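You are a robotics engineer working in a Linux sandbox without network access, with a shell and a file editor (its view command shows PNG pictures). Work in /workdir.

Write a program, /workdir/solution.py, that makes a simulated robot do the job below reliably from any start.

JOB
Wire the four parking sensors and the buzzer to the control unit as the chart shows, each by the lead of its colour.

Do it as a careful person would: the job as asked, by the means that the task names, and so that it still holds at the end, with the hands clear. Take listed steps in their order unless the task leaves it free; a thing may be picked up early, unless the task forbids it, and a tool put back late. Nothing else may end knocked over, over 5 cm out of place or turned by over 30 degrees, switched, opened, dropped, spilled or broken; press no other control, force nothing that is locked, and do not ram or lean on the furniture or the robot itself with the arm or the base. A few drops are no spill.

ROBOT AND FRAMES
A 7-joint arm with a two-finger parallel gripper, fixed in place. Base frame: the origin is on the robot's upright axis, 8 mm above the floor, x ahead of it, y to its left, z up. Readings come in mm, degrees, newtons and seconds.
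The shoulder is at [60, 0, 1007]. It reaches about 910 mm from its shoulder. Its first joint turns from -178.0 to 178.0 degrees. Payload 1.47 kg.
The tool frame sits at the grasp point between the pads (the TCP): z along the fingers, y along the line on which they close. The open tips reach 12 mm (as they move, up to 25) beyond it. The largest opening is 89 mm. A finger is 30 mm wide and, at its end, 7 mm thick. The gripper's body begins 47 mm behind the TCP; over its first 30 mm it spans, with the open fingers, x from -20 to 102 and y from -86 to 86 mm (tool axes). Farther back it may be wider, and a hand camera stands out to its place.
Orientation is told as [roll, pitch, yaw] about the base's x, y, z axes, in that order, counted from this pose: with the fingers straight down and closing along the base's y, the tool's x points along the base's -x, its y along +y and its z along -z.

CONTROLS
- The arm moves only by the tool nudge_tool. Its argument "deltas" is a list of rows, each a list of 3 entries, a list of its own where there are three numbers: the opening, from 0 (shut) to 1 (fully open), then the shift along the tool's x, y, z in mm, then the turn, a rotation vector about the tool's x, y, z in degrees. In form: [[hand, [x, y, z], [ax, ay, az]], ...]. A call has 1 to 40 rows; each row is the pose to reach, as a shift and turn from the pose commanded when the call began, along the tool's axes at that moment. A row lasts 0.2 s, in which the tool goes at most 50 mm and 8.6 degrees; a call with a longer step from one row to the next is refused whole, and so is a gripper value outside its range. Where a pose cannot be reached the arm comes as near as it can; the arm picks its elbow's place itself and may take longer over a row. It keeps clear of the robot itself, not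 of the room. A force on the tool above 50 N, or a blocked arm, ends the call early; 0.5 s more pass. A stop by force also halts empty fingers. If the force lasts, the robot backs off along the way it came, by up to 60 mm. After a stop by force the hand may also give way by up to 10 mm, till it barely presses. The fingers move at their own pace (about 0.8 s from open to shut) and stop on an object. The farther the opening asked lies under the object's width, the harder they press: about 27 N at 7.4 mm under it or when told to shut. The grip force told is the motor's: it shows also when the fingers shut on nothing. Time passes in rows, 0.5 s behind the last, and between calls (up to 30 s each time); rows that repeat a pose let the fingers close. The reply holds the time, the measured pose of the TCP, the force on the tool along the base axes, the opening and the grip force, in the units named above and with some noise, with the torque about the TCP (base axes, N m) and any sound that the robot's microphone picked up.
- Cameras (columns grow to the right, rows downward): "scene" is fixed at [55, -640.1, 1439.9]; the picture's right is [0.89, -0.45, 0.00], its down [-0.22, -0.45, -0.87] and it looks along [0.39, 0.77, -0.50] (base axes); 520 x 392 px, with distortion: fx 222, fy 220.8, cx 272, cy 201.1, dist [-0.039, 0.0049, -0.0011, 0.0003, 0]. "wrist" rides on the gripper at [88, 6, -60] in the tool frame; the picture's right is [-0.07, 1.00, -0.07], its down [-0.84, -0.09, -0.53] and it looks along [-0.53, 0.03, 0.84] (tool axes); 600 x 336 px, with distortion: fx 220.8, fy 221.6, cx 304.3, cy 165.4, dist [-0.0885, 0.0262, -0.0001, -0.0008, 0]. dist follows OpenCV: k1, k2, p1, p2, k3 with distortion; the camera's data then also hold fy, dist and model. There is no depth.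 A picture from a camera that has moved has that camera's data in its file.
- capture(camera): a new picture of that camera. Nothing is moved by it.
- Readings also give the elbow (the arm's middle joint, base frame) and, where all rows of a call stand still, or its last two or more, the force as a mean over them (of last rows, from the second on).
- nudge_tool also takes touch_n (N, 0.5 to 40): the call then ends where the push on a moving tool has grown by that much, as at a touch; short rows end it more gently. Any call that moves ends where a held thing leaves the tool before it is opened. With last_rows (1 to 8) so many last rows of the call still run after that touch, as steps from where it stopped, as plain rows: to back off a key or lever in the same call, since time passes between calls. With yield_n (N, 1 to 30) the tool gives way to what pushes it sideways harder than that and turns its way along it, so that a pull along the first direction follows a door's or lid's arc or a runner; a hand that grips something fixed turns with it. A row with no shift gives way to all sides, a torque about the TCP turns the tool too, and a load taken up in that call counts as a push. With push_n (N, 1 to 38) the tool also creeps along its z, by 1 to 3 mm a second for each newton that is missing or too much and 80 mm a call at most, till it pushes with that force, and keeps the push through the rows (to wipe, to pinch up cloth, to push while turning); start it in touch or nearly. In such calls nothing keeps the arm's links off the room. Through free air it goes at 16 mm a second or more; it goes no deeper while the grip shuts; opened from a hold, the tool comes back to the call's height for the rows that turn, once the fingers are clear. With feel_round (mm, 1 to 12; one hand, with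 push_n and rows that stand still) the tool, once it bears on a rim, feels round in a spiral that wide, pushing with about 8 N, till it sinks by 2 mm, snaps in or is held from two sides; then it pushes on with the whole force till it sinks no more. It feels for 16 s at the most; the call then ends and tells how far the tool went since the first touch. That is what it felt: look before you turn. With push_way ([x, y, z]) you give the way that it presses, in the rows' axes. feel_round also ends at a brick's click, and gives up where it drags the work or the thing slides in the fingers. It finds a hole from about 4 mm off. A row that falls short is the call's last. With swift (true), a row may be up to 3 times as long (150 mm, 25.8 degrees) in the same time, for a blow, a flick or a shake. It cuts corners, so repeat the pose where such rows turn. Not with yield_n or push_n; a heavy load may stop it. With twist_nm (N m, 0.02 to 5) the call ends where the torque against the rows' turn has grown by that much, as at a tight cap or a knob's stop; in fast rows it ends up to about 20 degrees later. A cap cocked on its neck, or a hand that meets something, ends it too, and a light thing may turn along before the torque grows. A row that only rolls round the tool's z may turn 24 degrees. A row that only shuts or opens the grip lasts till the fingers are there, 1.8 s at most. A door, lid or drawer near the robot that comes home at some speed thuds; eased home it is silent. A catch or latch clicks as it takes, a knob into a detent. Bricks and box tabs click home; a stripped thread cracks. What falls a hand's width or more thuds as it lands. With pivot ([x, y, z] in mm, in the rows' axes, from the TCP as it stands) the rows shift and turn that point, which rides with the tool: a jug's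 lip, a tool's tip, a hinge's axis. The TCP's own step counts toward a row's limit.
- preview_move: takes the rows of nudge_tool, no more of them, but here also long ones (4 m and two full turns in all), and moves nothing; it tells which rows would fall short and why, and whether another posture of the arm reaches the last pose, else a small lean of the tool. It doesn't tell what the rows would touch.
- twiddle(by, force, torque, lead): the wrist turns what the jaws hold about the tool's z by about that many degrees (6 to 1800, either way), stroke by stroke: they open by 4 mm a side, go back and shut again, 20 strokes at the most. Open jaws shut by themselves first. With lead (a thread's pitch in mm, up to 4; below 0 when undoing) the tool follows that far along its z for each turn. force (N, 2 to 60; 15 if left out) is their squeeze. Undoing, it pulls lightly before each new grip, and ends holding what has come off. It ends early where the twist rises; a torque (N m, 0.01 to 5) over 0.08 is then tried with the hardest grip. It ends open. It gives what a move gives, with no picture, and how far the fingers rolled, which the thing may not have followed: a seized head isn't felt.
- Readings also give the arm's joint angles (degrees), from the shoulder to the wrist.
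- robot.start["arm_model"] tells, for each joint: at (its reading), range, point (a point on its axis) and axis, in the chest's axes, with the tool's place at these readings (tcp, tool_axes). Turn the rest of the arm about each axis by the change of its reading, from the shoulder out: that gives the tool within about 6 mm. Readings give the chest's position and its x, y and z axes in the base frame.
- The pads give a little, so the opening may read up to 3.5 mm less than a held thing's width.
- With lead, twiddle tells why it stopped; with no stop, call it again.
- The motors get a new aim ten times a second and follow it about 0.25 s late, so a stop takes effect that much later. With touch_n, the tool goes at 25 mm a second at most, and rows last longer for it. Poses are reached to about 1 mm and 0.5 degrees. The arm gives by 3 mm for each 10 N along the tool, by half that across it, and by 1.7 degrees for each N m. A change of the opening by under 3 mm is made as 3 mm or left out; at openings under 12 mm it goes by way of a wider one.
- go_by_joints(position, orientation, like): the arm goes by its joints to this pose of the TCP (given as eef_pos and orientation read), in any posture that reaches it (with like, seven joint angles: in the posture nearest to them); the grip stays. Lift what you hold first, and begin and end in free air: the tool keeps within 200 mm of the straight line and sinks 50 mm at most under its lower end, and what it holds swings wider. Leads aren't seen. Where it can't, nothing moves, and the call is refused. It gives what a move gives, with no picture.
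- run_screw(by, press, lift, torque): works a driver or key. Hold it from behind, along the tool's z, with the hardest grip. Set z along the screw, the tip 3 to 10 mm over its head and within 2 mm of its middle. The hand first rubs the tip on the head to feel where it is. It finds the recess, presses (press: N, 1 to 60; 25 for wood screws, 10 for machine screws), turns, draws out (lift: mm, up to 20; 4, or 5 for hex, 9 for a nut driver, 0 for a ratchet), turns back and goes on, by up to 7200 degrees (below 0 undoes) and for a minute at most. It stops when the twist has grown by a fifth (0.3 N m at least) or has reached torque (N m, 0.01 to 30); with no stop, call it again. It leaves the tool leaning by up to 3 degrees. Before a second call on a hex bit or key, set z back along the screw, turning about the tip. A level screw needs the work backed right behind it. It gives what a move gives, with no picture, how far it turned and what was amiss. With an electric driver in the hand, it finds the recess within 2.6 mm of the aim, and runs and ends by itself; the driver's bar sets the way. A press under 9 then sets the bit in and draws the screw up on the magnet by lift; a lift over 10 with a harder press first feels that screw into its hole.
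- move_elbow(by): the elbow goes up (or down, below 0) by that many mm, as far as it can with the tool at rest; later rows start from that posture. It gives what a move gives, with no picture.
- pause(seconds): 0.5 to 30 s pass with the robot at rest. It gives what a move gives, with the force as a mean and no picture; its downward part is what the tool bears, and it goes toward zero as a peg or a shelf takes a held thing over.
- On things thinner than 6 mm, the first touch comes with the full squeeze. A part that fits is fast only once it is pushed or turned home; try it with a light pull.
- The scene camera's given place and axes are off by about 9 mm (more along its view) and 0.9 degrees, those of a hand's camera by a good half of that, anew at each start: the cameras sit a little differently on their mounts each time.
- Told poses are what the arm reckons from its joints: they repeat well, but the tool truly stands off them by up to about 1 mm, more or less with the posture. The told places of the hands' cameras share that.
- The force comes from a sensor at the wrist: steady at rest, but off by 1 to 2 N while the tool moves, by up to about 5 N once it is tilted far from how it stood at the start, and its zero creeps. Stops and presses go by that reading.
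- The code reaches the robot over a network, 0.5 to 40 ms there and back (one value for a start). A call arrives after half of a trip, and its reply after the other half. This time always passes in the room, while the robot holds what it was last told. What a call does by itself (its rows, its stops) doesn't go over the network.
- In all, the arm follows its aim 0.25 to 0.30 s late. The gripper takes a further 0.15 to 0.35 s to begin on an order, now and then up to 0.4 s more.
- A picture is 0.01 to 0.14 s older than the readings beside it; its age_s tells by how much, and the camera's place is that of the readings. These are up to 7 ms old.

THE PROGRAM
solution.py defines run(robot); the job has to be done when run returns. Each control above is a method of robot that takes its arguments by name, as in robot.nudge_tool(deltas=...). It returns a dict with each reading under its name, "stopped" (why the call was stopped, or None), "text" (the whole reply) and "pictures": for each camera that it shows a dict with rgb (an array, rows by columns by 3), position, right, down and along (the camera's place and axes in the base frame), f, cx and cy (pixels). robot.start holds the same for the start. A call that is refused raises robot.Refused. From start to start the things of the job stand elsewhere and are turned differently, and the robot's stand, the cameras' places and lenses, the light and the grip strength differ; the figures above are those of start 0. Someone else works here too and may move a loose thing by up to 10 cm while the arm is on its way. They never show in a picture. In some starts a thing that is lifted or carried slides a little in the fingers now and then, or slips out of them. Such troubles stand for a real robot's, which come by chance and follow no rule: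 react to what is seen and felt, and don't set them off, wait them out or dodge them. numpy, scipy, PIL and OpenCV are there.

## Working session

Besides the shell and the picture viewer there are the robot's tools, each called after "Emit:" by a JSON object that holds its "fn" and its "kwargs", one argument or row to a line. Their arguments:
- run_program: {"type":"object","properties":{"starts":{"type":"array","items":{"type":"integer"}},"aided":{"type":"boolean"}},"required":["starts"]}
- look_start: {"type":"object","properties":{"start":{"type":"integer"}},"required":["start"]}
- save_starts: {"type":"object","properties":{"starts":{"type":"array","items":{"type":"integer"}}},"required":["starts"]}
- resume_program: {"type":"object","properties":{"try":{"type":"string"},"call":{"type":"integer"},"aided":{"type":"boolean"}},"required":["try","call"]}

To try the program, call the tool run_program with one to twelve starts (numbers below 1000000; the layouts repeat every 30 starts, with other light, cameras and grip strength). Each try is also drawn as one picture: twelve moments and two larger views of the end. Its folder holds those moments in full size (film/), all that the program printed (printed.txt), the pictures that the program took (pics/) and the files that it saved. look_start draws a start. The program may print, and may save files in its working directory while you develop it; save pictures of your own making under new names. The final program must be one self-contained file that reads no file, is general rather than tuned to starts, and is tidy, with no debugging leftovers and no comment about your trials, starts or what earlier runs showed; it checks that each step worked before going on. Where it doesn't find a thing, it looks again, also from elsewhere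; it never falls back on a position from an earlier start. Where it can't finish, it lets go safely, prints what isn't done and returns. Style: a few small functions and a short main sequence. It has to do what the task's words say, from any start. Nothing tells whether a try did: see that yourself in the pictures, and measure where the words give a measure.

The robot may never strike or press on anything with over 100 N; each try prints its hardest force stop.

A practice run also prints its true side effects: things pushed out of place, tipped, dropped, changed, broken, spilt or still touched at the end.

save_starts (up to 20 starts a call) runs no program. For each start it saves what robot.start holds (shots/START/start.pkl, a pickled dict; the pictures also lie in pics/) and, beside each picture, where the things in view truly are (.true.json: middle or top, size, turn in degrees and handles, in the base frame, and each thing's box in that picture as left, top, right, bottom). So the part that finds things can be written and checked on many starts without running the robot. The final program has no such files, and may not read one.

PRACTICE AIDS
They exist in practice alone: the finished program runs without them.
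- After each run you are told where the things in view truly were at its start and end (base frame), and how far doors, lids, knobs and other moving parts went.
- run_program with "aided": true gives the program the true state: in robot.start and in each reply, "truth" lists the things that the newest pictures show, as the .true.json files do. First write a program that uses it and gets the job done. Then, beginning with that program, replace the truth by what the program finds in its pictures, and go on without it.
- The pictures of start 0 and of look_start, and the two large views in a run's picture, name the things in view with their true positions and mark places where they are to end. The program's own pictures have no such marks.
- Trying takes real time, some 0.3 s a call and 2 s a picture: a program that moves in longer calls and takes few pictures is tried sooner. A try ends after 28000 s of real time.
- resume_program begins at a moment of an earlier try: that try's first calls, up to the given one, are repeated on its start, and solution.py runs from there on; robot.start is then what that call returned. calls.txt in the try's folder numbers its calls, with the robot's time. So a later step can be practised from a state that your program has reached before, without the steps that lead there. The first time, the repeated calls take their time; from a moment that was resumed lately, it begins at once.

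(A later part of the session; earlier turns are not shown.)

```bash
cd /workdir; cat parts/70_act.py
```

```text
# ---------------------------------------------------------------- handling

def take(arm, hold):
    """Lower the open fingers, shut them and check that they hold a thing of the right width."""
    arm.grip(hold.opening)
    arm.settle(hold.hand.moved(18 * Z))
    arm.settle(hold.hand, step=5)
    if not hold.width - 3 < arm.grip(0) < hold.width + 4:
        note("width", arm.state["opening"])
        arm.grip(hold.opening)
        raise Trouble("the fingers did not get it")


def pick_up(arm, end, socket):
    """From just over the plug, look at it once more, and take it. Gives the hold as it came out."""
    views = [*end.views, arm.look()]
    plug = fit_plug(views, end.colour, end.plug)
    unchanged = plug and abs(wrap(plug.yaw - end.plug.yaw)) < 20
    hold = unchanged and plan_grasp(arm, end._replace(views=views, plug=plug), socket, limit=17)
    note("hover", 1.0, plug)
    if not hold:
        raise Trouble("the plug does not lie as it seemed")
    take(arm, hold)
    return hold._replace(grip=hold.grip._replace(p=arm.pose.local(plug.p) * [1, 0, 1]))


def lay_down(arm, hold, way):
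    """Carry what the hand holds along the way, and put it on the table there."""
    note("lay", way[-1], way[-1].at(hold.grip.p))
    arm.reach(*way, touch_n=10)
    arm.shift((hold.hand.p[2] + 1 - way[-1].p[2]) * Z, step=5, touch_n=5)
    let_go(arm, hold.opening)


def let_go(arm, opening):
    arm.grip(opening)
    arm.shift(over(105, arm.pose.p[2]) * arm.pose._replace(tilt=0).axes[:, 2], touch_n=10)
    arm.grip(RESTING)


def free_hand(arm):
    """Bring the hand to rest after a step that was broken off. What it still holds is lowered first."""
    if arm.opening == 0 and arm.state["opening"] > 0.8:
        arm.shift(-over(arm.pose.p[0], -75) * X, touch_n=8)
        arm.shift(-over(arm.pose.p[2], TIP + 8) * Z, step=5, touch_n=5)
    if arm.opening != RESTING:
        let_go(arm, max(arm.state["opening"] + 6, PINCH))


def take_anyhow(arm, end, overview):
    """Take a lead whose plug can't go from where it lies into its socket. Gives the hold."""
    ways = (cord_holds, side_holds, front_holds, end_holds) if end.plug else (cord_holds,)
    far_off = ((cost + 5, hold) for cost, hold in cord_holds(end._replace(views=overview)))
    hold = best_hold(arm, itertools.chain(far_off, *(holds(end) for holds in ways)), 50)
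    note("pinch")
    if hold is None:
        raise Trouble("there is no room to take the lead")
    arm.tried.append(hold)
    arm.travel(hold.hand.moved(55 * Z))
    take(arm, hold)
    return hold


def carry(arm, hold, socket):
    """Bring the held plug to just over and before the socket."""
    plug = hold.hand._replace(p=hold.hand.at(hold.grip.p), tilt=hold.hand.tilt + hold.grip.tilt)
    cost, way = plan_carry(arm, plug, hold.grip, socket)
    note("carry", cost, way[-2].yaw - way[0].yaw, way[-1].roll)
    arm.reach(*(holding(hold.grip, pose) for pose in way), touch_n=10)


def push_home(arm, snapped=False):
    """Push step by step, giving way sideways, and ease off.

    Gives whether the plug has snapped in and holds a light pull, and how far the hand went.
    """
    rest, aim = arm.force, arm.pose.p
    depths = [aim[0]] * 2
    while len(depths) < 16 and depths[-1] < depths[0] + STROKE:
        step = 3.5 * X + 0.25 * (arm.force - rest) * [0, 1, 1]
        aim = aim + step
        arm.shift(step)
        snapped |= "snap" in arm.state.get("heard", "")
        depths.append(arm.pose.p[0])
        note("push", arm.force - rest, depths[-1] - depths[0] - 5, arm.pose.p[1:], snapped)
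        sliding = depths[-1] > depths[-3] + 0.5
        if (rest - arm.force)[0] > (20 if snapped else 32 if sliding else 13):
            break
    arm.shift(arm.pose.p - aim - 1.5 * X, step=5)
    note("ease", arm.force - rest)
    return snapped and "pop" not in arm.state.get("heard", ""), depths[-1] - depths[0]


def plug_in(arm, grip, socket):
    """Lower the held plug before the socket and push it in, feeling round the hole where it misses."""
    above = arm.pose
    for y, z in ((0, 1.2), (0, 4), (0, -1.5), (0, 7), (2.5, 1.5), (-2.5, 1.5), (0, -4)):
        before = holding(grip, Pose(socket_place(socket) + [-PIN - 5, y, z], 0.0, 0.0, above.roll))
        arm.settle(before)
        fast, stroke = push_home(arm)
        if fast:
            return True
        note("MISS")
        arm.move(before, step=5)
        if stroke > STROKE - 3:
            break
    arm.reach(above, touch_n=10)
    return False


def press_again(arm, socket):
    """Push the plug in the socket home once more, as a tug on its cord may have eased it out."""
    arm.plugged.remove(socket)
    hold = best_hold(arm, socket_holds(socket), np.inf)
    arm.plugged.add(socket)
    arm.travel(hold.hand.moved(45 * Z))
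    try:
        take(arm, hold)
        fast, stroke = push_home(arm, snapped=True)
        note("again", socket, fast, stroke)
        return fast
    finally:
        let_go(arm, hold.opening)


def connect(arm, overview, chart, colour, spot, socket):
    """One go at the plug at the spot: into its socket, or else onto free table."""
    views = look_closely(arm, spot)
    end = End(colour, spot, views, find_plug(views, colour, spot))
    note("CONNECT", colour, socket, spot, end.plug)
    hold = end.plug and plan_grasp(arm, end, socket)
    if hold:
        try:
            arm.travel(hold.hand.moved(55 * Z))
            hold = pick_up(arm, end, socket)
        finally:
            arm.tried.append(hold)
        carry(arm, hold, socket)
        if plug_in(arm, hold.grip, socket):
            arm.plugged.add(socket)
            let_go(arm, 23)
            return
    else:
        hold = take_anyhow(arm, end, overview)
    if end.plug is None and spot[0] < TABLE_EDGE + 15:
        lay_down(arm, hold, plan_haul(arm.pose))
    else:
        anchors = [socket_place(name) for name in chart[colour] & arm.plugged]
        lay_down(arm, hold, plan_lay_down(arm, overview, hold.grip, spot, anchors))
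```

```bash
cd /workdir; cat parts/00_head.py parts/20_arm.py
```

```text
"""Wire the four parking sensors and the buzzer to the control unit as the chart shows.

Lengths are in mm, angles in degrees, forces in N. Once the bumper is found, all places are in
its frame: the origin lies on the table under socket C, x points into the sockets, z up.
"""
import itertools
from collections import defaultdict
from functools import cache, cached_property, partial
from typing import NamedTuple

import cv2
import numpy as np
from scipy import ndimage
from scipy.optimize import approx_fprime, least_squares, linear_sum_assignment
from scipy.spatial import ConvexHull
from scipy.spatial.transform import Rotation

# The bumper: the places of its sockets along their row, its rough height, and the table's near edge.
SOCKET_Y = {"sensor 1": 275, "sensor 2": 155, "A": 64, "B": 32, "C": 0, "D": -32, "E": -64,
            "buzzer": -155, "sensor 3": -245, "sensor 4": -365}
SOCKET_Z = 45.0
BENCH_HEIGHT, TABLE_EDGE = 740.0, -323.0

# The coloured leads: hue, and the saturation at their edges. The fifth lead is white.
TINTS = {"red": (-1, 0.46), "yellow": (46, 0.50), "green": (123, 0.26), "blue": (-137, 0.39)}

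# A plug, from the middle of its body: half its length and width, and the tip of its pin. The cord's length.
BODY, HALF_PLUG, PIN = 14.0, 7.5, 23.0
CORD = 540.0

# How far the finger tips reach beyond the grasp point; their openings: the widest, for travel, for a cord.
TIP = 25.0
FULL_OPENING, RESTING, PINCH = 89.0, 17.0, 13.0

# The height at which plugs are carried, and the longest push into a socket.
CARRY_HEIGHT, STROKE = 70.0, 19.0

# Heights over the grasp point, and how far the hand stands out beyond the pads there.
HAND_PROFILE = (-TIP, -6, 18, 26, 30, 34, 38, 41, 56), (8, 12, 19, 26, 33, 40, 47, 52, 52)

# The arm's links.
UPPER_ARM, UPPER_ARM_SLANT = 297.7, np.radians(10.16)
FOREARM, FOREARM_SLANT = 351.2, np.radians(12.75)
WRIST_OFFSET, HAND_LENGTH = 76.0, 246.7

MOST_GOES = 60

X, Y, Z = np.eye(3)
FINGERS_DOWN = np.diag([-1.0, 1.0, -1.0])


class Trouble(Exception):
    """A step did not work."""


# ---------------------------------------------------------------- geometry

def turn(order, angles):
    """The rotation about the named fixed axes, one after the other."""
    axes = np.eye(3)
    for name, angle in zip(order, np.radians(np.atleast_1d(angles))):
        axes = cv2.Rodrigues(angle * np.eye(3)["xyz".index(name)])[0] @ axes
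    return axes


def wrap(angle):
    return (angle + 180.0) % 360.0 - 180.0


def heading(vector):
    return np.degrees(np.arctan2(vector[..., 1], vector[..., 0]))


def grid(xs, ys, zs):
    """All points with these coordinates; a coordinate given as one number adds no dimension."""
    points = np.stack(np.meshgrid(xs, ys, zs, indexing="ij"), -1).astype(float)
    return points.reshape([len(c) for c in (xs, ys, zs) if np.ndim(c)] + [3])


def cloud(xs, ys, zs):
    return grid(xs, ys, zs).reshape(-1, 3)


def cheapest(options):
    """The (cost, choice) of least cost."""
    return min(options, key=lambda option: option[0], default=(np.inf, None))


class Pose(NamedTuple):
    """A place and a facing direction (yaw), raised by tilt and then rolled about the level facing."""
    p: np.ndarray
    yaw: float
    tilt: float = 0.0
    roll: float = 0.0

    @property
    def axes(self):
        return turn("yxz", [-self.tilt, self.roll, self.yaw])

    def at(self, local):
        return self.p + np.asarray(local, float) @ self.axes.T

    def local(self, points):
        return (points - self.p) @ self.axes

    def moved(self, shift):
        return self._replace(p=self.p + shift)

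    def reversed(self):
        return Pose(self.p, self.yaw + 180, -self.tilt, -self.roll)

    def placing(self, local, point):
        """The same orientation, moved so that the local point lies at the given point."""
        return self.moved(point - self.at(local))


# ---------------------------------------------------------------- the arm

def over(value, limit):
    return np.maximum(value - limit, 0.0)


def corner(a, b, opposite):
    """The angle (radians) between the sides a and b of a triangle."""
    return np.arccos(np.clip((a * a + b * b - opposite ** 2) / (2 * a * b), -1, 1))


def between(start, goal, step):
    """Poses from start to goal, no farther apart than a row may go."""
    swing = wrap(np.subtract(goal[1:], start[1:]))
    count = int(max(np.linalg.norm(goal.p - start.p) / step, np.abs(swing).sum() / 7.5)) + 1
    return [Pose(start.p + (goal.p - start.p) * part, *(start[1:] + swing * part))
            for part in np.arange(1, count + 1) / count]


class Arm:
    """The robot, with the sockets it has plugged and the holds it has tried.

    A hand pose faces away from the hand camera, with the fingers along its -z.
    """

    def __init__(self, robot):
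        self.robot = robot
        self.state = robot.start
        self.frame = BASE
        self.mount = np.zeros(6)
        self.opening = FULL_OPENING
        self.plugged = set()
        self.tried = []
        self.dice = np.random.default_rng(0)
        self.camera = self.pose.local(np.array(robot.start["pictures"]["wrist"]["position"]))

    def in_frame(self, p, axes):
        pitch, roll, yaw = Rotation.from_matrix(self.frame.axes.T @ axes).as_euler("yxz", degrees=True)
        return Pose(self.frame.local(p), yaw, -pitch, roll)

    @property
    def pose(self):
        return self.in_frame(np.array(self.state["eef_pos"]), turn("xyz", self.state["orientation"]))

    @property
    def force(self):
        return np.array(self.state.get("mean force", self.state["wrist_force"])) @ self.frame.axes

    @property
    def unplugged(self):
        return [socket for socket in SOCKET_Y if socket not in self.plugged]

    @property
    def shoulder(self):
        start = self.robot.start
        return self.frame.local(np.add(start["chest position"], start["arm_model"]["point"][0]))

    def posture(self, pose):
        """The joint angles for this pose with the elbow upright, and the wrist's distance from the shoulder."""
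        axes = pose.axes
        up = axes[:, 2]
        side = flange = pose.p + HAND_LENGTH * up - self.shoulder
        for _ in range(6):
            wrist = flange - WRIST_OFFSET * side / np.linalg.norm(side)
            stretch = np.linalg.norm(wrist)
            rise = np.arcsin(wrist[2] / stretch)
            dip = corner(FOREARM, stretch, UPPER_ARM) + FOREARM_SLANT - rise
            ahead = wrist[:2] / np.linalg.norm(wrist[:2])
            forearm = np.r_[ahead * np.cos(dip), -np.sin(dip)]
            side = forearm - (forearm @ up) * up
        lean = np.pi / 2 - rise - corner(UPPER_ARM, stretch, FOREARM) - UPPER_ARM_SLANT
        level, hinge = np.array([-ahead[1], ahead[0], 0]), np.cross(up, forearm)
        twist = np.arctan2(np.cross(level, hinge) @ forearm, level @ hinge)
        middle = np.degrees([lean, 0, dip + np.pi / 2 - lean, twist, np.arccos(-forearm @ up)])
        return np.r_[wrap(heading(wrist) + self.frame.yaw), middle, heading(-side @ axes)], stretch

    def pose_at(self, joints):
        model = self.robot.start["arm_model"]
        p, axes = np.array(model["tcp"], float), np.array(model["tool_axes"], float).T @ FINGERS_DOWN
        for k in reversed(range(7)):
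            axis = np.array(model["axis"][k]) / np.linalg.norm(model["axis"][k])
            swing = Rotation.from_rotvec(axis * (joints[k] - model["at"][k]), degrees=True).as_matrix()
            p, axes = model["point"][k] + swing @ (p - model["point"][k]), swing @ axes
        return self.in_frame(p + self.robot.start["chest position"], axes)

    def strain(self, pose):
        """Zero for an easy pose; about 10 at a joint's end or where the wrist is straight."""
        joints, stretch = self.posture(pose)
        twist, bend, spin = np.abs(joints[4:])
        return sum(np.square([over(stretch, 590) / 16, over(280, stretch) / 20, over(-30, joints[1]) / 5,
                              over(twist, 70) / 15, over(24, bend) / 6, over(spin, 152) / 7]))

    def intrusion(self, pose, opening, floor=0.0):
        """How far the hand at this pose reaches into the room kept for table, bumper, chart and seated plugs."""
        heights, sides = np.add(HAND_PROFILE, [[0], [opening / 2]])
        x, y, z = pose.at(np.vstack([
            *(cloud([-15, 15], [-side, side], height) for height, side in zip(heights, sides)),
            cloud([-25, 25], [-60, 60], 85), cloud([-108, -75], [-18, 18], [44, 80]), cloud(60, [-25, 25], [82, 130]),
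            cloud([-45, 45], [-45, 45], [130, 200, 280])])).T
        limit = np.interp(z, [136, 140, 450], [16, 40, 110]) - 0.4 * over(abs(y + 45), 350)
        sockets = z < np.where(abs(y + 48) < 165, 84, 62)
        depths = [over(x, np.where(sockets, np.minimum(limit, -2), limit)).max(), over(floor, z).max()]
        for name in self.plugged:
            x, y, z = pose.local(socket_place(name) + cloud([-28, -14], [-HALF_PLUG, HALF_PLUG], HALF_PLUG)).T
            depths.append(np.min([18 - abs(x), np.interp(z, heights, sides) - abs(y), z + TIP], axis=0).max())
        return max(depths)

    def follow(self, poses, **limits):
        """Go through the poses; False if a force stopped the arm."""
        for first in range(0, len(poses), 40):
            here, part, spring = self.pose, poses[first:first + 40], np.linalg.norm(self.force) / 200
            tool = here.axes @ FINGERS_DOWN
            rows = [[self.opening / FULL_OPENING, ((pose.p - here.p) @ tool).tolist(),
                     Rotation.from_matrix(tool.T @ pose.axes @ FINGERS_DOWN).as_rotvec(degrees=True).tolist()]
                    for pose in part]
            self.state = self.robot.nudge_tool(deltas=rows, **limits)
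            if self.state["stopped"]:
                return False
            skew = np.abs(self.pose.axes - part[-1].axes).max() - spring
            if np.linalg.norm(self.pose.p - part[-1].p) > 25 or skew > 0.09:
                raise Trouble("the arm falls short of a pose")
        return True

    def move(self, *goals, step=36.0, **limits):
        """Go in straight lines through the goals; False if a force stopped the arm."""
        poses = [pose for a, b in itertools.pairwise([self.pose, *goals]) for pose in between(a, b, step)]
        return self.follow(poses + poses[-1:], **limits)

    def reach(self, *goals, **limits):
        if not self.move(*goals, **limits):
            raise Trouble(self.state["stopped"])

    def shift(self, way, **limits):
        return self.move(self.pose.moved(way), **limits)

    def settle(self, goal, step=36.0):
        """Feel the way to a pose, going on after a light touch."""
        for _ in range(3):
            if np.linalg.norm(self.pose.p - goal.p) > 0.8:
                self.move(goal, step=step, touch_n=6)
        if np.linalg.norm(self.pose.p - goal.p) > 3.5:
            raise Trouble("something is in the hand's way")

    def grip(self, opening):
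        """Drive the fingers to this opening; gives the opening they came to."""
        self.opening = opening
        self.follow([self.pose] * 2)
        return self.state["opening"]

    def joint_way(self, goal):
        return [self.pose_at(joints) for joints in np.linspace(self.state["joint angles"], self.posture(goal)[0], 25)]

    def swing(self, goal):
        """Go to a pose by the joints; False if the robot finds no way there."""
        angles = Rotation.from_matrix(self.frame.axes @ goal.axes).as_euler("xyz", degrees=True)
        try:
            self.state = self.robot.go_by_joints(position=self.frame.at(goal.p).tolist(), orientation=angles.tolist(),
                                                 like=self.posture(goal)[0].clip(-172, 172).tolist())
        except self.robot.Refused as refusal:
            note("REFUSED", refusal)
            return False
        if self.state["stopped"]:
            raise Trouble(self.state["stopped"])
        return True

    def travel(self, goal):
        """Take the empty hand to a pose: up, across by the joints where that way is clear, and down."""
        for height in range(110, 500, 50):
            start, end = (pose.moved(over(height, pose.p[2]) * Z - over(pose.p[0], 20 - height / 2) * X)
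                          for pose in (self.pose, goal))
            if np.linalg.norm(start.p - self.pose.p) > 5:
                self.reach(start)
            way = self.joint_way(end)
            if all(self.intrusion(pose, self.opening, floor=55) == 0 for pose in way):
                break
        else:
            way = [end]
        if not self.swing(end):
            self.reach(*way)
        if np.linalg.norm(end.p - goal.p) > 1:
            self.reach(goal)

    def look(self):
        self.robot.pause(seconds=0.5)
        picture = self.robot.capture(camera="wrist")["pictures"]["wrist"]
        plugs = [socket_place(name) + cloud([-38, 2], [-11, 11], [-11, 11]) for name in self.plugged]
        return View(picture, self.frame, self.mount, plugs + finger_corners(self.pose, self.state["opening"]))

    def viewpoint(self, target, eye, facing, leeway):
        """The easiest pose that has the camera at eye and the target in view, if possible with this facing."""
        way = np.subtract(target, eye) / np.linalg.norm(np.subtract(target, eye))
        options = []
        for yaw, slant in itertools.product(range(0, 360, 15), (14, 22, 30)):
            ahead, left, up = way @ turn("z", yaw)
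            pose = Pose(np.zeros(3), yaw, np.degrees(np.arcsin(ahead)) - slant, np.degrees(np.arctan2(left, -up)))
            pose = pose.placing(self.camera, eye)
            spin = abs(self.posture(pose)[0][6] - self.state["joint angles"][6])
            astray = (wrap(yaw - facing) ** 2 + 4 * (slant - 22) ** 2) / leeway ** 2
            options.append((self.strain(pose) + self.intrusion(pose, self.opening, floor=70) + spin / 150 + astray
                            + abs(slant - 22) / 16 + np.hypot(pose.roll, pose.tilt) / 40, pose))
        return cheapest(options)[1]

    def look_at(self, target, eye, facing=0, leeway=50):
        self.travel(self.viewpoint(target, eye, facing, leeway))
        return self.look()


def finger_corners(pose, opening):
    """For each finger, points that enclose it."""
    side = opening / 2
    corners = np.vstack([cloud([-16, 16], [side - 1, side + 9], -TIP - 1),
                         cloud([-19, 19], [side - 2, side + 50], 47)])
    return [pose.at(corners * [1, sign, 1]) for sign in (-1, 1)]
```

```bash
cd /workdir; cat parts/60_plan.py
```

```text
# ---------------------------------------------------------------- ways to hold a lead

def holding(grip, plug):
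    """The hand's pose for this pose of the plug. The grip is the plug's pose in the hand."""
    return plug._replace(tilt=plug.tilt - grip.tilt).placing(grip.p, plug.p)


def grip_for(plug, lean, gap=1.5):
    """The grip with the hand leaning back from the plug, its tips just behind the face and this far over the table."""
    hand = plug._replace(tilt=plug.tilt + lean).placing([15, 0, -TIP], plug.at([BODY - 3, 0, 0]))
    lowest = hand.at(cloud([-15, 15], [-12, 12], -TIP))[:, 2].min()
    hand = hand.moved(max(gap - lowest, -4) * plug.axes[:, 2])
    return Pose(hand.local(plug.p), 0.0, -lean)


def finger_room(hand, opening):
    """Points that fill the room where the fingers come down and shut."""
    side = opening / 2
    return hand.at(np.vstack([
        cloud(range(-16, 17, 2), np.linspace(-side - 8, side + 8, 25), np.array([1, 4, 8, 12]) - TIP),
        cloud(range(-16, 17, 2), np.linspace(-side - 12, side + 12, 25), [-5, 5, 15])]))


def clutter(end, hand, opening):
    """The cost of the leads in the fingers' way, apart from the plug that they are to take."""
    points = finger_room(hand, opening)
    beside = abs(end.plug.local(points)[:, 1]) > HALF_PLUG + 3.5
    above = end.plug.at(cloud(range(-16, 17, 2), range(-8, 9, 2), [9, 14, 19]))
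    foreign = sum(presence(end.views, colour, above) for colour in [*TINTS, "white"] if colour != end.colour)
    return 3 * np.sqrt(over(np.r_[presence(end.views, "any", points[beside]), foreign], 0.4).sum())


def side_holds(end):
    """Ways (cost, hold) to take a plug by its sides, from behind. The higher the tips, the weaker the hold."""
    stances = (6, 1.5), (12, 1.5), (18, 1.5), (24, 1.5), (6, 3.2), (12, 3.2), (6, 5), (12, 5)
    for (lean, gap), opening, roll in itertools.product(stances, (27, 22), (0, -9, 9)):
        plug = end.plug._replace(roll=roll)
        grip = grip_for(plug, lean, gap)
        hand = holding(grip, plug)
        cost = abs(lean - 13) / 8 + 1.2 * over(-23, grip.p[2]) + abs(roll) / 2 + (27 - opening) / 8 + gap / 20
        yield cost + clutter(end, hand, opening), Hold(hand, opening, 2 * HALF_PLUG, grip)


def front_holds(end):
    """Ways (cost, hold) to take a plug by its sides, with the camera over its pin."""
    for cost, hold in side_holds(end._replace(plug=end.plug.reversed())):
        yield cost, hold._replace(grip=hold.grip.reversed())


def end_holds(end):
    """Ways (cost, hold) to take a plug crosswise, by its end faces above the pin."""
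    plug = end.plug
    for side, tilt, along in itertools.product((-102, -90, -78, 78, 90, 102), (14, 19, 24), (-8, -4, 0, 4, 8)):
        hand = Pose(plug.p, plug.yaw + side, tilt, -np.sign(side) * plug.tilt)
        hand = hand.placing([along, 0, -TIP], plug.at(2.5 * Z))
        cost = 2 + abs(abs(side) - 90) / 3 + abs(along) / 4 + (24 - tilt) * (3 + abs(along)) / 10
        grip = Pose(hand.local(plug.p), -np.sign(side) * 90)
        yield cost + clutter(end, hand, 42), Hold(hand, 42, 2 * BODY, grip)


def trace_cord(end, ridge):
    """Points along the smoothest track from the lead's end over a map of its colour; it keeps on at crossings."""
    if end.plug:
        starts = cloud(*end.plug.p[:2], end.plug.yaw + np.array([170, 180, 190]))
    else:
        starts = end.spot + cloud(range(-30, 31, 4), range(-30, 31, 4), range(0, 360, 15))
    tracks, scores = starts[:, None], -np.linalg.norm((starts - end.spot)[:, :2], axis=1) / 8
    bends = np.array([-32, -18, -7, 0, 7, 18, 32])
    for _ in range(80):
        yaws = np.add.outer(tracks[:, -1, 2], bends)
        places = tracks[:, -1:, :2] + 5 * np.dstack([np.cos(np.radians(yaws)), np.sin(np.radians(yaws))])
        seen = ndimage.map_coordinates(ridge, (places - TABLE[0, 0, :2]).T / 2, order=1).T
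        scores = (1.075 * scores[:, None] + np.sqrt(seen.clip(0, 0.7)) - (bends / 50) ** 2).ravel()
        best = scores.argsort()[-3000:]
        tracks = np.hstack([tracks[best // len(bends)], np.dstack([places, yaws]).reshape(-1, 1, 3)[best]])
        scores = scores[best]
    return tracks[-1] * [1, 1, 0]


def cord_lengths(end, ridge):
    """For each cell of a map of the lead's colour, the length of cord from there to its end."""
    length = np.float32(8 * np.linalg.norm(TABLE[::2, ::2] - end.spot, axis=-1))
    toll = np.float32(16 - 14 * ((ndimage.maximum_filter(ridge, 5) > 0.2) | (length < 8 * PIN)))
    for shape in (cv2.MORPH_CROSS, cv2.MORPH_RECT) * 100:
        length = np.minimum(length, cv2.erode(length, cv2.getStructuringElement(shape, (3, 3))) + toll)
    return length


def cord_places(end):
    """Poses along the lead's cord, facing its end, with the length to that end and a cost for doubt."""
    table, gain = TABLE[::2, ::2], end.views[0].p[2] / 220
    cord = gain * np.max([presence(end.views, end.colour, table + z * Z) - z / 200 for z in range(3, 46, 7)], axis=0)
    ridge = cv2.GaussianBlur(cord, (0, 0), 0.75)
    length, track = cord_lengths(end, ridge), trace_cord(end, ridge)
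    yaws = np.arange(0, 180, 10)
    lines = np.array([cloud(range(-7, 8, 2), 0, 0) @ turn("z", yaw).T for yaw in yaws])[..., :2]
    crest = ridge > np.maximum(0.9 * ndimage.maximum_filter(ridge, 3), 0.3)
    for i, j in np.argwhere(crest & (length > 36) & (length < 400) & (table[..., 0] > TABLE_EDGE))[::3]:
        along = ndimage.map_coordinates(cord, (lines + [i, j]).T, order=1).mean(axis=0)
        behind, ahead = ndimage.map_coordinates(length, (lines[along.argmax(), [2, -3]] + [i, j]).T, order=1)
        doubt = 40 * over(0.5, along.max()) + 9 * (np.linalg.norm(track - table[i, j], axis=1).min() > 4)
        yield Pose(table[i, j], yaws[along.argmax()] + 180 * (ahead > behind)), length[i, j], doubt


def cord_holds(end):
    """Ways (cost, hold) to take a lead by its cord, best near its end."""
    for place, length, doubt in cord_places(end):
        room = finger_room(place.moved(TIP * Z), PINCH)
        own = presence(end.views, end.colour, room) * np.where(abs(place.local(room)[:, 1]) < 6, 1, 0.5)
        cost = 3 + 2.5 * np.sqrt(over(presence(end.views, "any", room) - own, 0.3).sum()) + doubt + length / 25
        for back, tilt in itertools.product((0, 180), (0, 12)):
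            hand = Pose(place.p, place.yaw + back, tilt).placing([-tilt, 0, -TIP], place.p + (0.5 + tilt / 24) * Z)
            yield cost + tilt / 3, Hold(hand, PINCH, 4, Pose(length * turn("z", back) @ X, back))


def socket_holds(socket):
    """Ways (cost, hold) to take the plug in a socket by its sides, far enough back to push it farther in."""
    for lean, roll in itertools.product((6, 12, 18), (0, -10, 10)):
        grip = grip_for(Pose(HALF_PLUG * Z, 0.0), lean, gap=-3)
        hand = holding(grip, Pose(socket_place(socket) - (BODY + 3) * X, 0.0, 0.0, roll))
        yield abs(lean - 12) / 8 + abs(roll) / 4, Hold(hand, 24, 2 * HALF_PLUG, grip)


def best_hold(arm, holds, limit):
    """The cheapest hold, counting the arm's trouble with it and similar holds tried before. None above the limit."""
    options = []
    for cost, hold in holds:
        if cost < limit:
            tries = sum(np.linalg.norm(old.hand.p - hold.hand.p) < 18 for old in arm.tried if old.width == hold.width)
            trouble = 2 * arm.strain(hold.hand) + 10 * arm.intrusion(hold.hand, hold.opening)
            options.append((cost + trouble + 7 * tries, hold))
    cost, hold = cheapest(options)
    note("hold", cost, hold and hold[:3], hold and hold.grip.p)
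    return hold if cost < limit else None


# ---------------------------------------------------------------- planning

def way_cost(arm, way):
    """What it costs to take a held thing along these hand poses."""
    spins = [arm.posture(pose)[0][6] for pose in way]
    return (max(arm.strain(pose) + arm.intrusion(pose, 2 * HALF_PLUG) for pose in way)
            + 100 * (np.abs(np.diff(spins)) > 180).any())


def plan_carry(arm, plug, grip, socket):
    """The cost and the plug's poses from the table to the socket. The wrist may have to turn the long way."""
    options, goal, short = [], socket_place(socket), wrap(-plug.yaw)
    for swing, roll in itertools.product((short, short - np.copysign(360, short)), range(-20, 21, 10)):
        lane = -135 if abs(swing) > 100 else -80
        start = [min(plug.p[0], lane), plug.p[1], CARRY_HEIGHT, plug.yaw, 0, 0]
        end = [lane, goal[1], CARRY_HEIGHT, plug.yaw + swing, 0, roll]
        way = [plug.moved((CARRY_HEIGHT - plug.p[2]) * Z)]
        way += [Pose(row[:3], *row[3:]) for row in np.linspace(start, end, int(abs(swing) / 20) + 3)]
        way += [Pose(place, 0.0, 0.0, roll) for place in (np.array([-PIN - 6, *end[1:3]]), goal - BODY * X)]
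        cost = way_cost(arm, [holding(grip, pose) for pose in way])
        options.append((cost + abs(swing) / 60 + (roll / 15) ** 2, way[:-1]))
    return cheapest(options)


def plan_grasp(arm, end, socket, limit=11):
    """The best hold with which the plug can go straight into the socket, or None."""
    carry_cost = cache(lambda lean: plan_carry(arm, end.plug, grip_for(end.plug, lean), socket)[0])
    holds = ((cost + 0.3 * carry_cost(-hold.grip.tilt), hold) for cost, hold in side_holds(end) if cost < limit)
    return best_hold(arm, holds, limit)


def crowding(overview, spot):
    """A map of how thickly the leads lie on the table, leaving out the plug at the spot."""
    crowd = np.max([presence([view], "any", TABLE + 8 * Z) for view in overview], axis=0)
    return cv2.GaussianBlur(crowd * (np.linalg.norm(TABLE - spot, axis=-1) > 16), (0, 0), 9)


def place_costs(crowd, places, yaw):
    """What speaks against each place for a plug: leads round it or under its cord, the bumper, the table's edge."""
    room = np.vstack([cloud([-10, 12], [-16, 0, 16], 0), cloud(range(-135, -30, 20), 0, 0)])
    busy = ndimage.map_coordinates(crowd, (places[:, None] + room @ turn("z", yaw).T - TABLE[0, 0]).T[:2], order=1)
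    return (8 * busy[:6].sum(axis=0) + 12 * np.square(busy[6:]).sum(axis=0)
            + over(places[:, 0], -85) / 20 + over(-220, places[:, 0]) / 15)


def plan_lay_down(arm, overview, held, spot, anchors):
    """A way for the hand that brings the plug from the spot to free table. Held is its pose in the hand.

    A plug that hangs on a length of cord can only be pulled, and ends pointing where it came from.
    Anchors are the places where the lead is plugged in already.
    """
    back = arm.pose.moved(16 * Z - over(arm.pose.p[0], -65) * X)
    start = back.moved(over(CARRY_HEIGHT, back.p[2]) * Z)
    crowd, places, options = crowding(overview, spot), cloud(range(-260, -45, 10), range(-330, 241, 10), 0), []
    for swing in range(-80, 81, 20):
        yaw = start.yaw + held.yaw + swing
        shifts = (places - start._replace(yaw=start.yaw + swing).at(held.p)) * [1, 1, 0]
        costs = (place_costs(crowd, places, yaw) + abs(np.linalg.norm(spot - places, axis=1) - 50) / 20
                 + (swing / 45) ** 2 + np.square(shifts / 120).sum(axis=1)
                 + over(abs(held.p[0]), 30) / 30 * (wrap(heading(spot - places) - yaw) / 35) ** 2)
        for anchor in anchors:
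            costs += over(np.linalg.norm(start.p + shifts - anchor, axis=1), CORD - abs(held.p[0]))
        for pick in costs.argsort()[:20]:
            end = Pose(start.p + shifts[pick], start.yaw + swing, start.tilt)
            plug = Pose(places[pick] + HALF_PLUG * Z, yaw)
            later = holding(grip_for(plug, 12), plug)
            now = way_cost(arm, between(start, end, 60)) + arm.intrusion(end, 42) + over(TABLE_EDGE, end.p[0]) / 10
            options.append((costs[pick] + now + arm.strain(later) + arm.intrusion(later, 50), (back, start, end)))
    return cheapest(options)[1]


def plan_haul(hand):
    """A way for the hand that lifts a hanging plug over the table's edge by its cord."""
    y = hand.p[1]
    return [hand._replace(p=np.array(place))
            for place in ([-55, y, 285], [-110, y - np.copysign(190, y), CARRY_HEIGHT])]


def covering(socket, middle, spots):
    """How much a plug in the socket, with its cord running to the middle of its lead, would cover the spots."""
    hole = socket_place(socket) * [1, 1, 0]
    cord = np.vstack([np.linspace(hole, hole - 110 * X), np.linspace(hole - 110 * X, middle)])
    return sum(np.exp(-(np.linalg.norm(cord - spot, axis=1).min() / 60) ** 2)
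               + 3 * np.exp(-(np.linalg.norm(hole - 20 * X - spot) / 46) ** 2) for spot in spots)


def plan_next(overview, chart, plugged, goes):
    """The next (colour, spot, socket): an easy plug whose cord will come to lie over few loose ones.

    Goes holds, for each colour, the spots that were worked on before.
    """
    ends = [(colour, spot) for colour, sockets in chart.items() if sockets - plugged
            for spot in loose_ends(overview, colour, len(sockets - plugged))]
    table, options = TABLE[::3, ::3].reshape(-1, 3), []
    for colour, spot in ends:
        middle = np.average(table, axis=0, weights=presence(overview, colour, table + 4 * Z) + 1e-6)
        others = [other for _, other in ends if other is not spot]
        hard = spot[0] > -62 or any(np.linalg.norm(other - spot) < 30 for other in others)
        in_vain = sum(np.linalg.norm(old - spot) < 15 for old in goes[colour]) + over(len(goes[colour]), 3) / 2
        cost = 0.6 * hard + 0.5 * in_vain - spot[0] / 250 - over(-250, spot[0]) / 100
        for socket in sorted(chart[colour] - plugged):
            cover = covering(socket, middle, others) - 0.5 * socket.startswith("sensor")
            options.append((cost + cover, (colour, spot, socket)))
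    return cheapest(options)[1]
```

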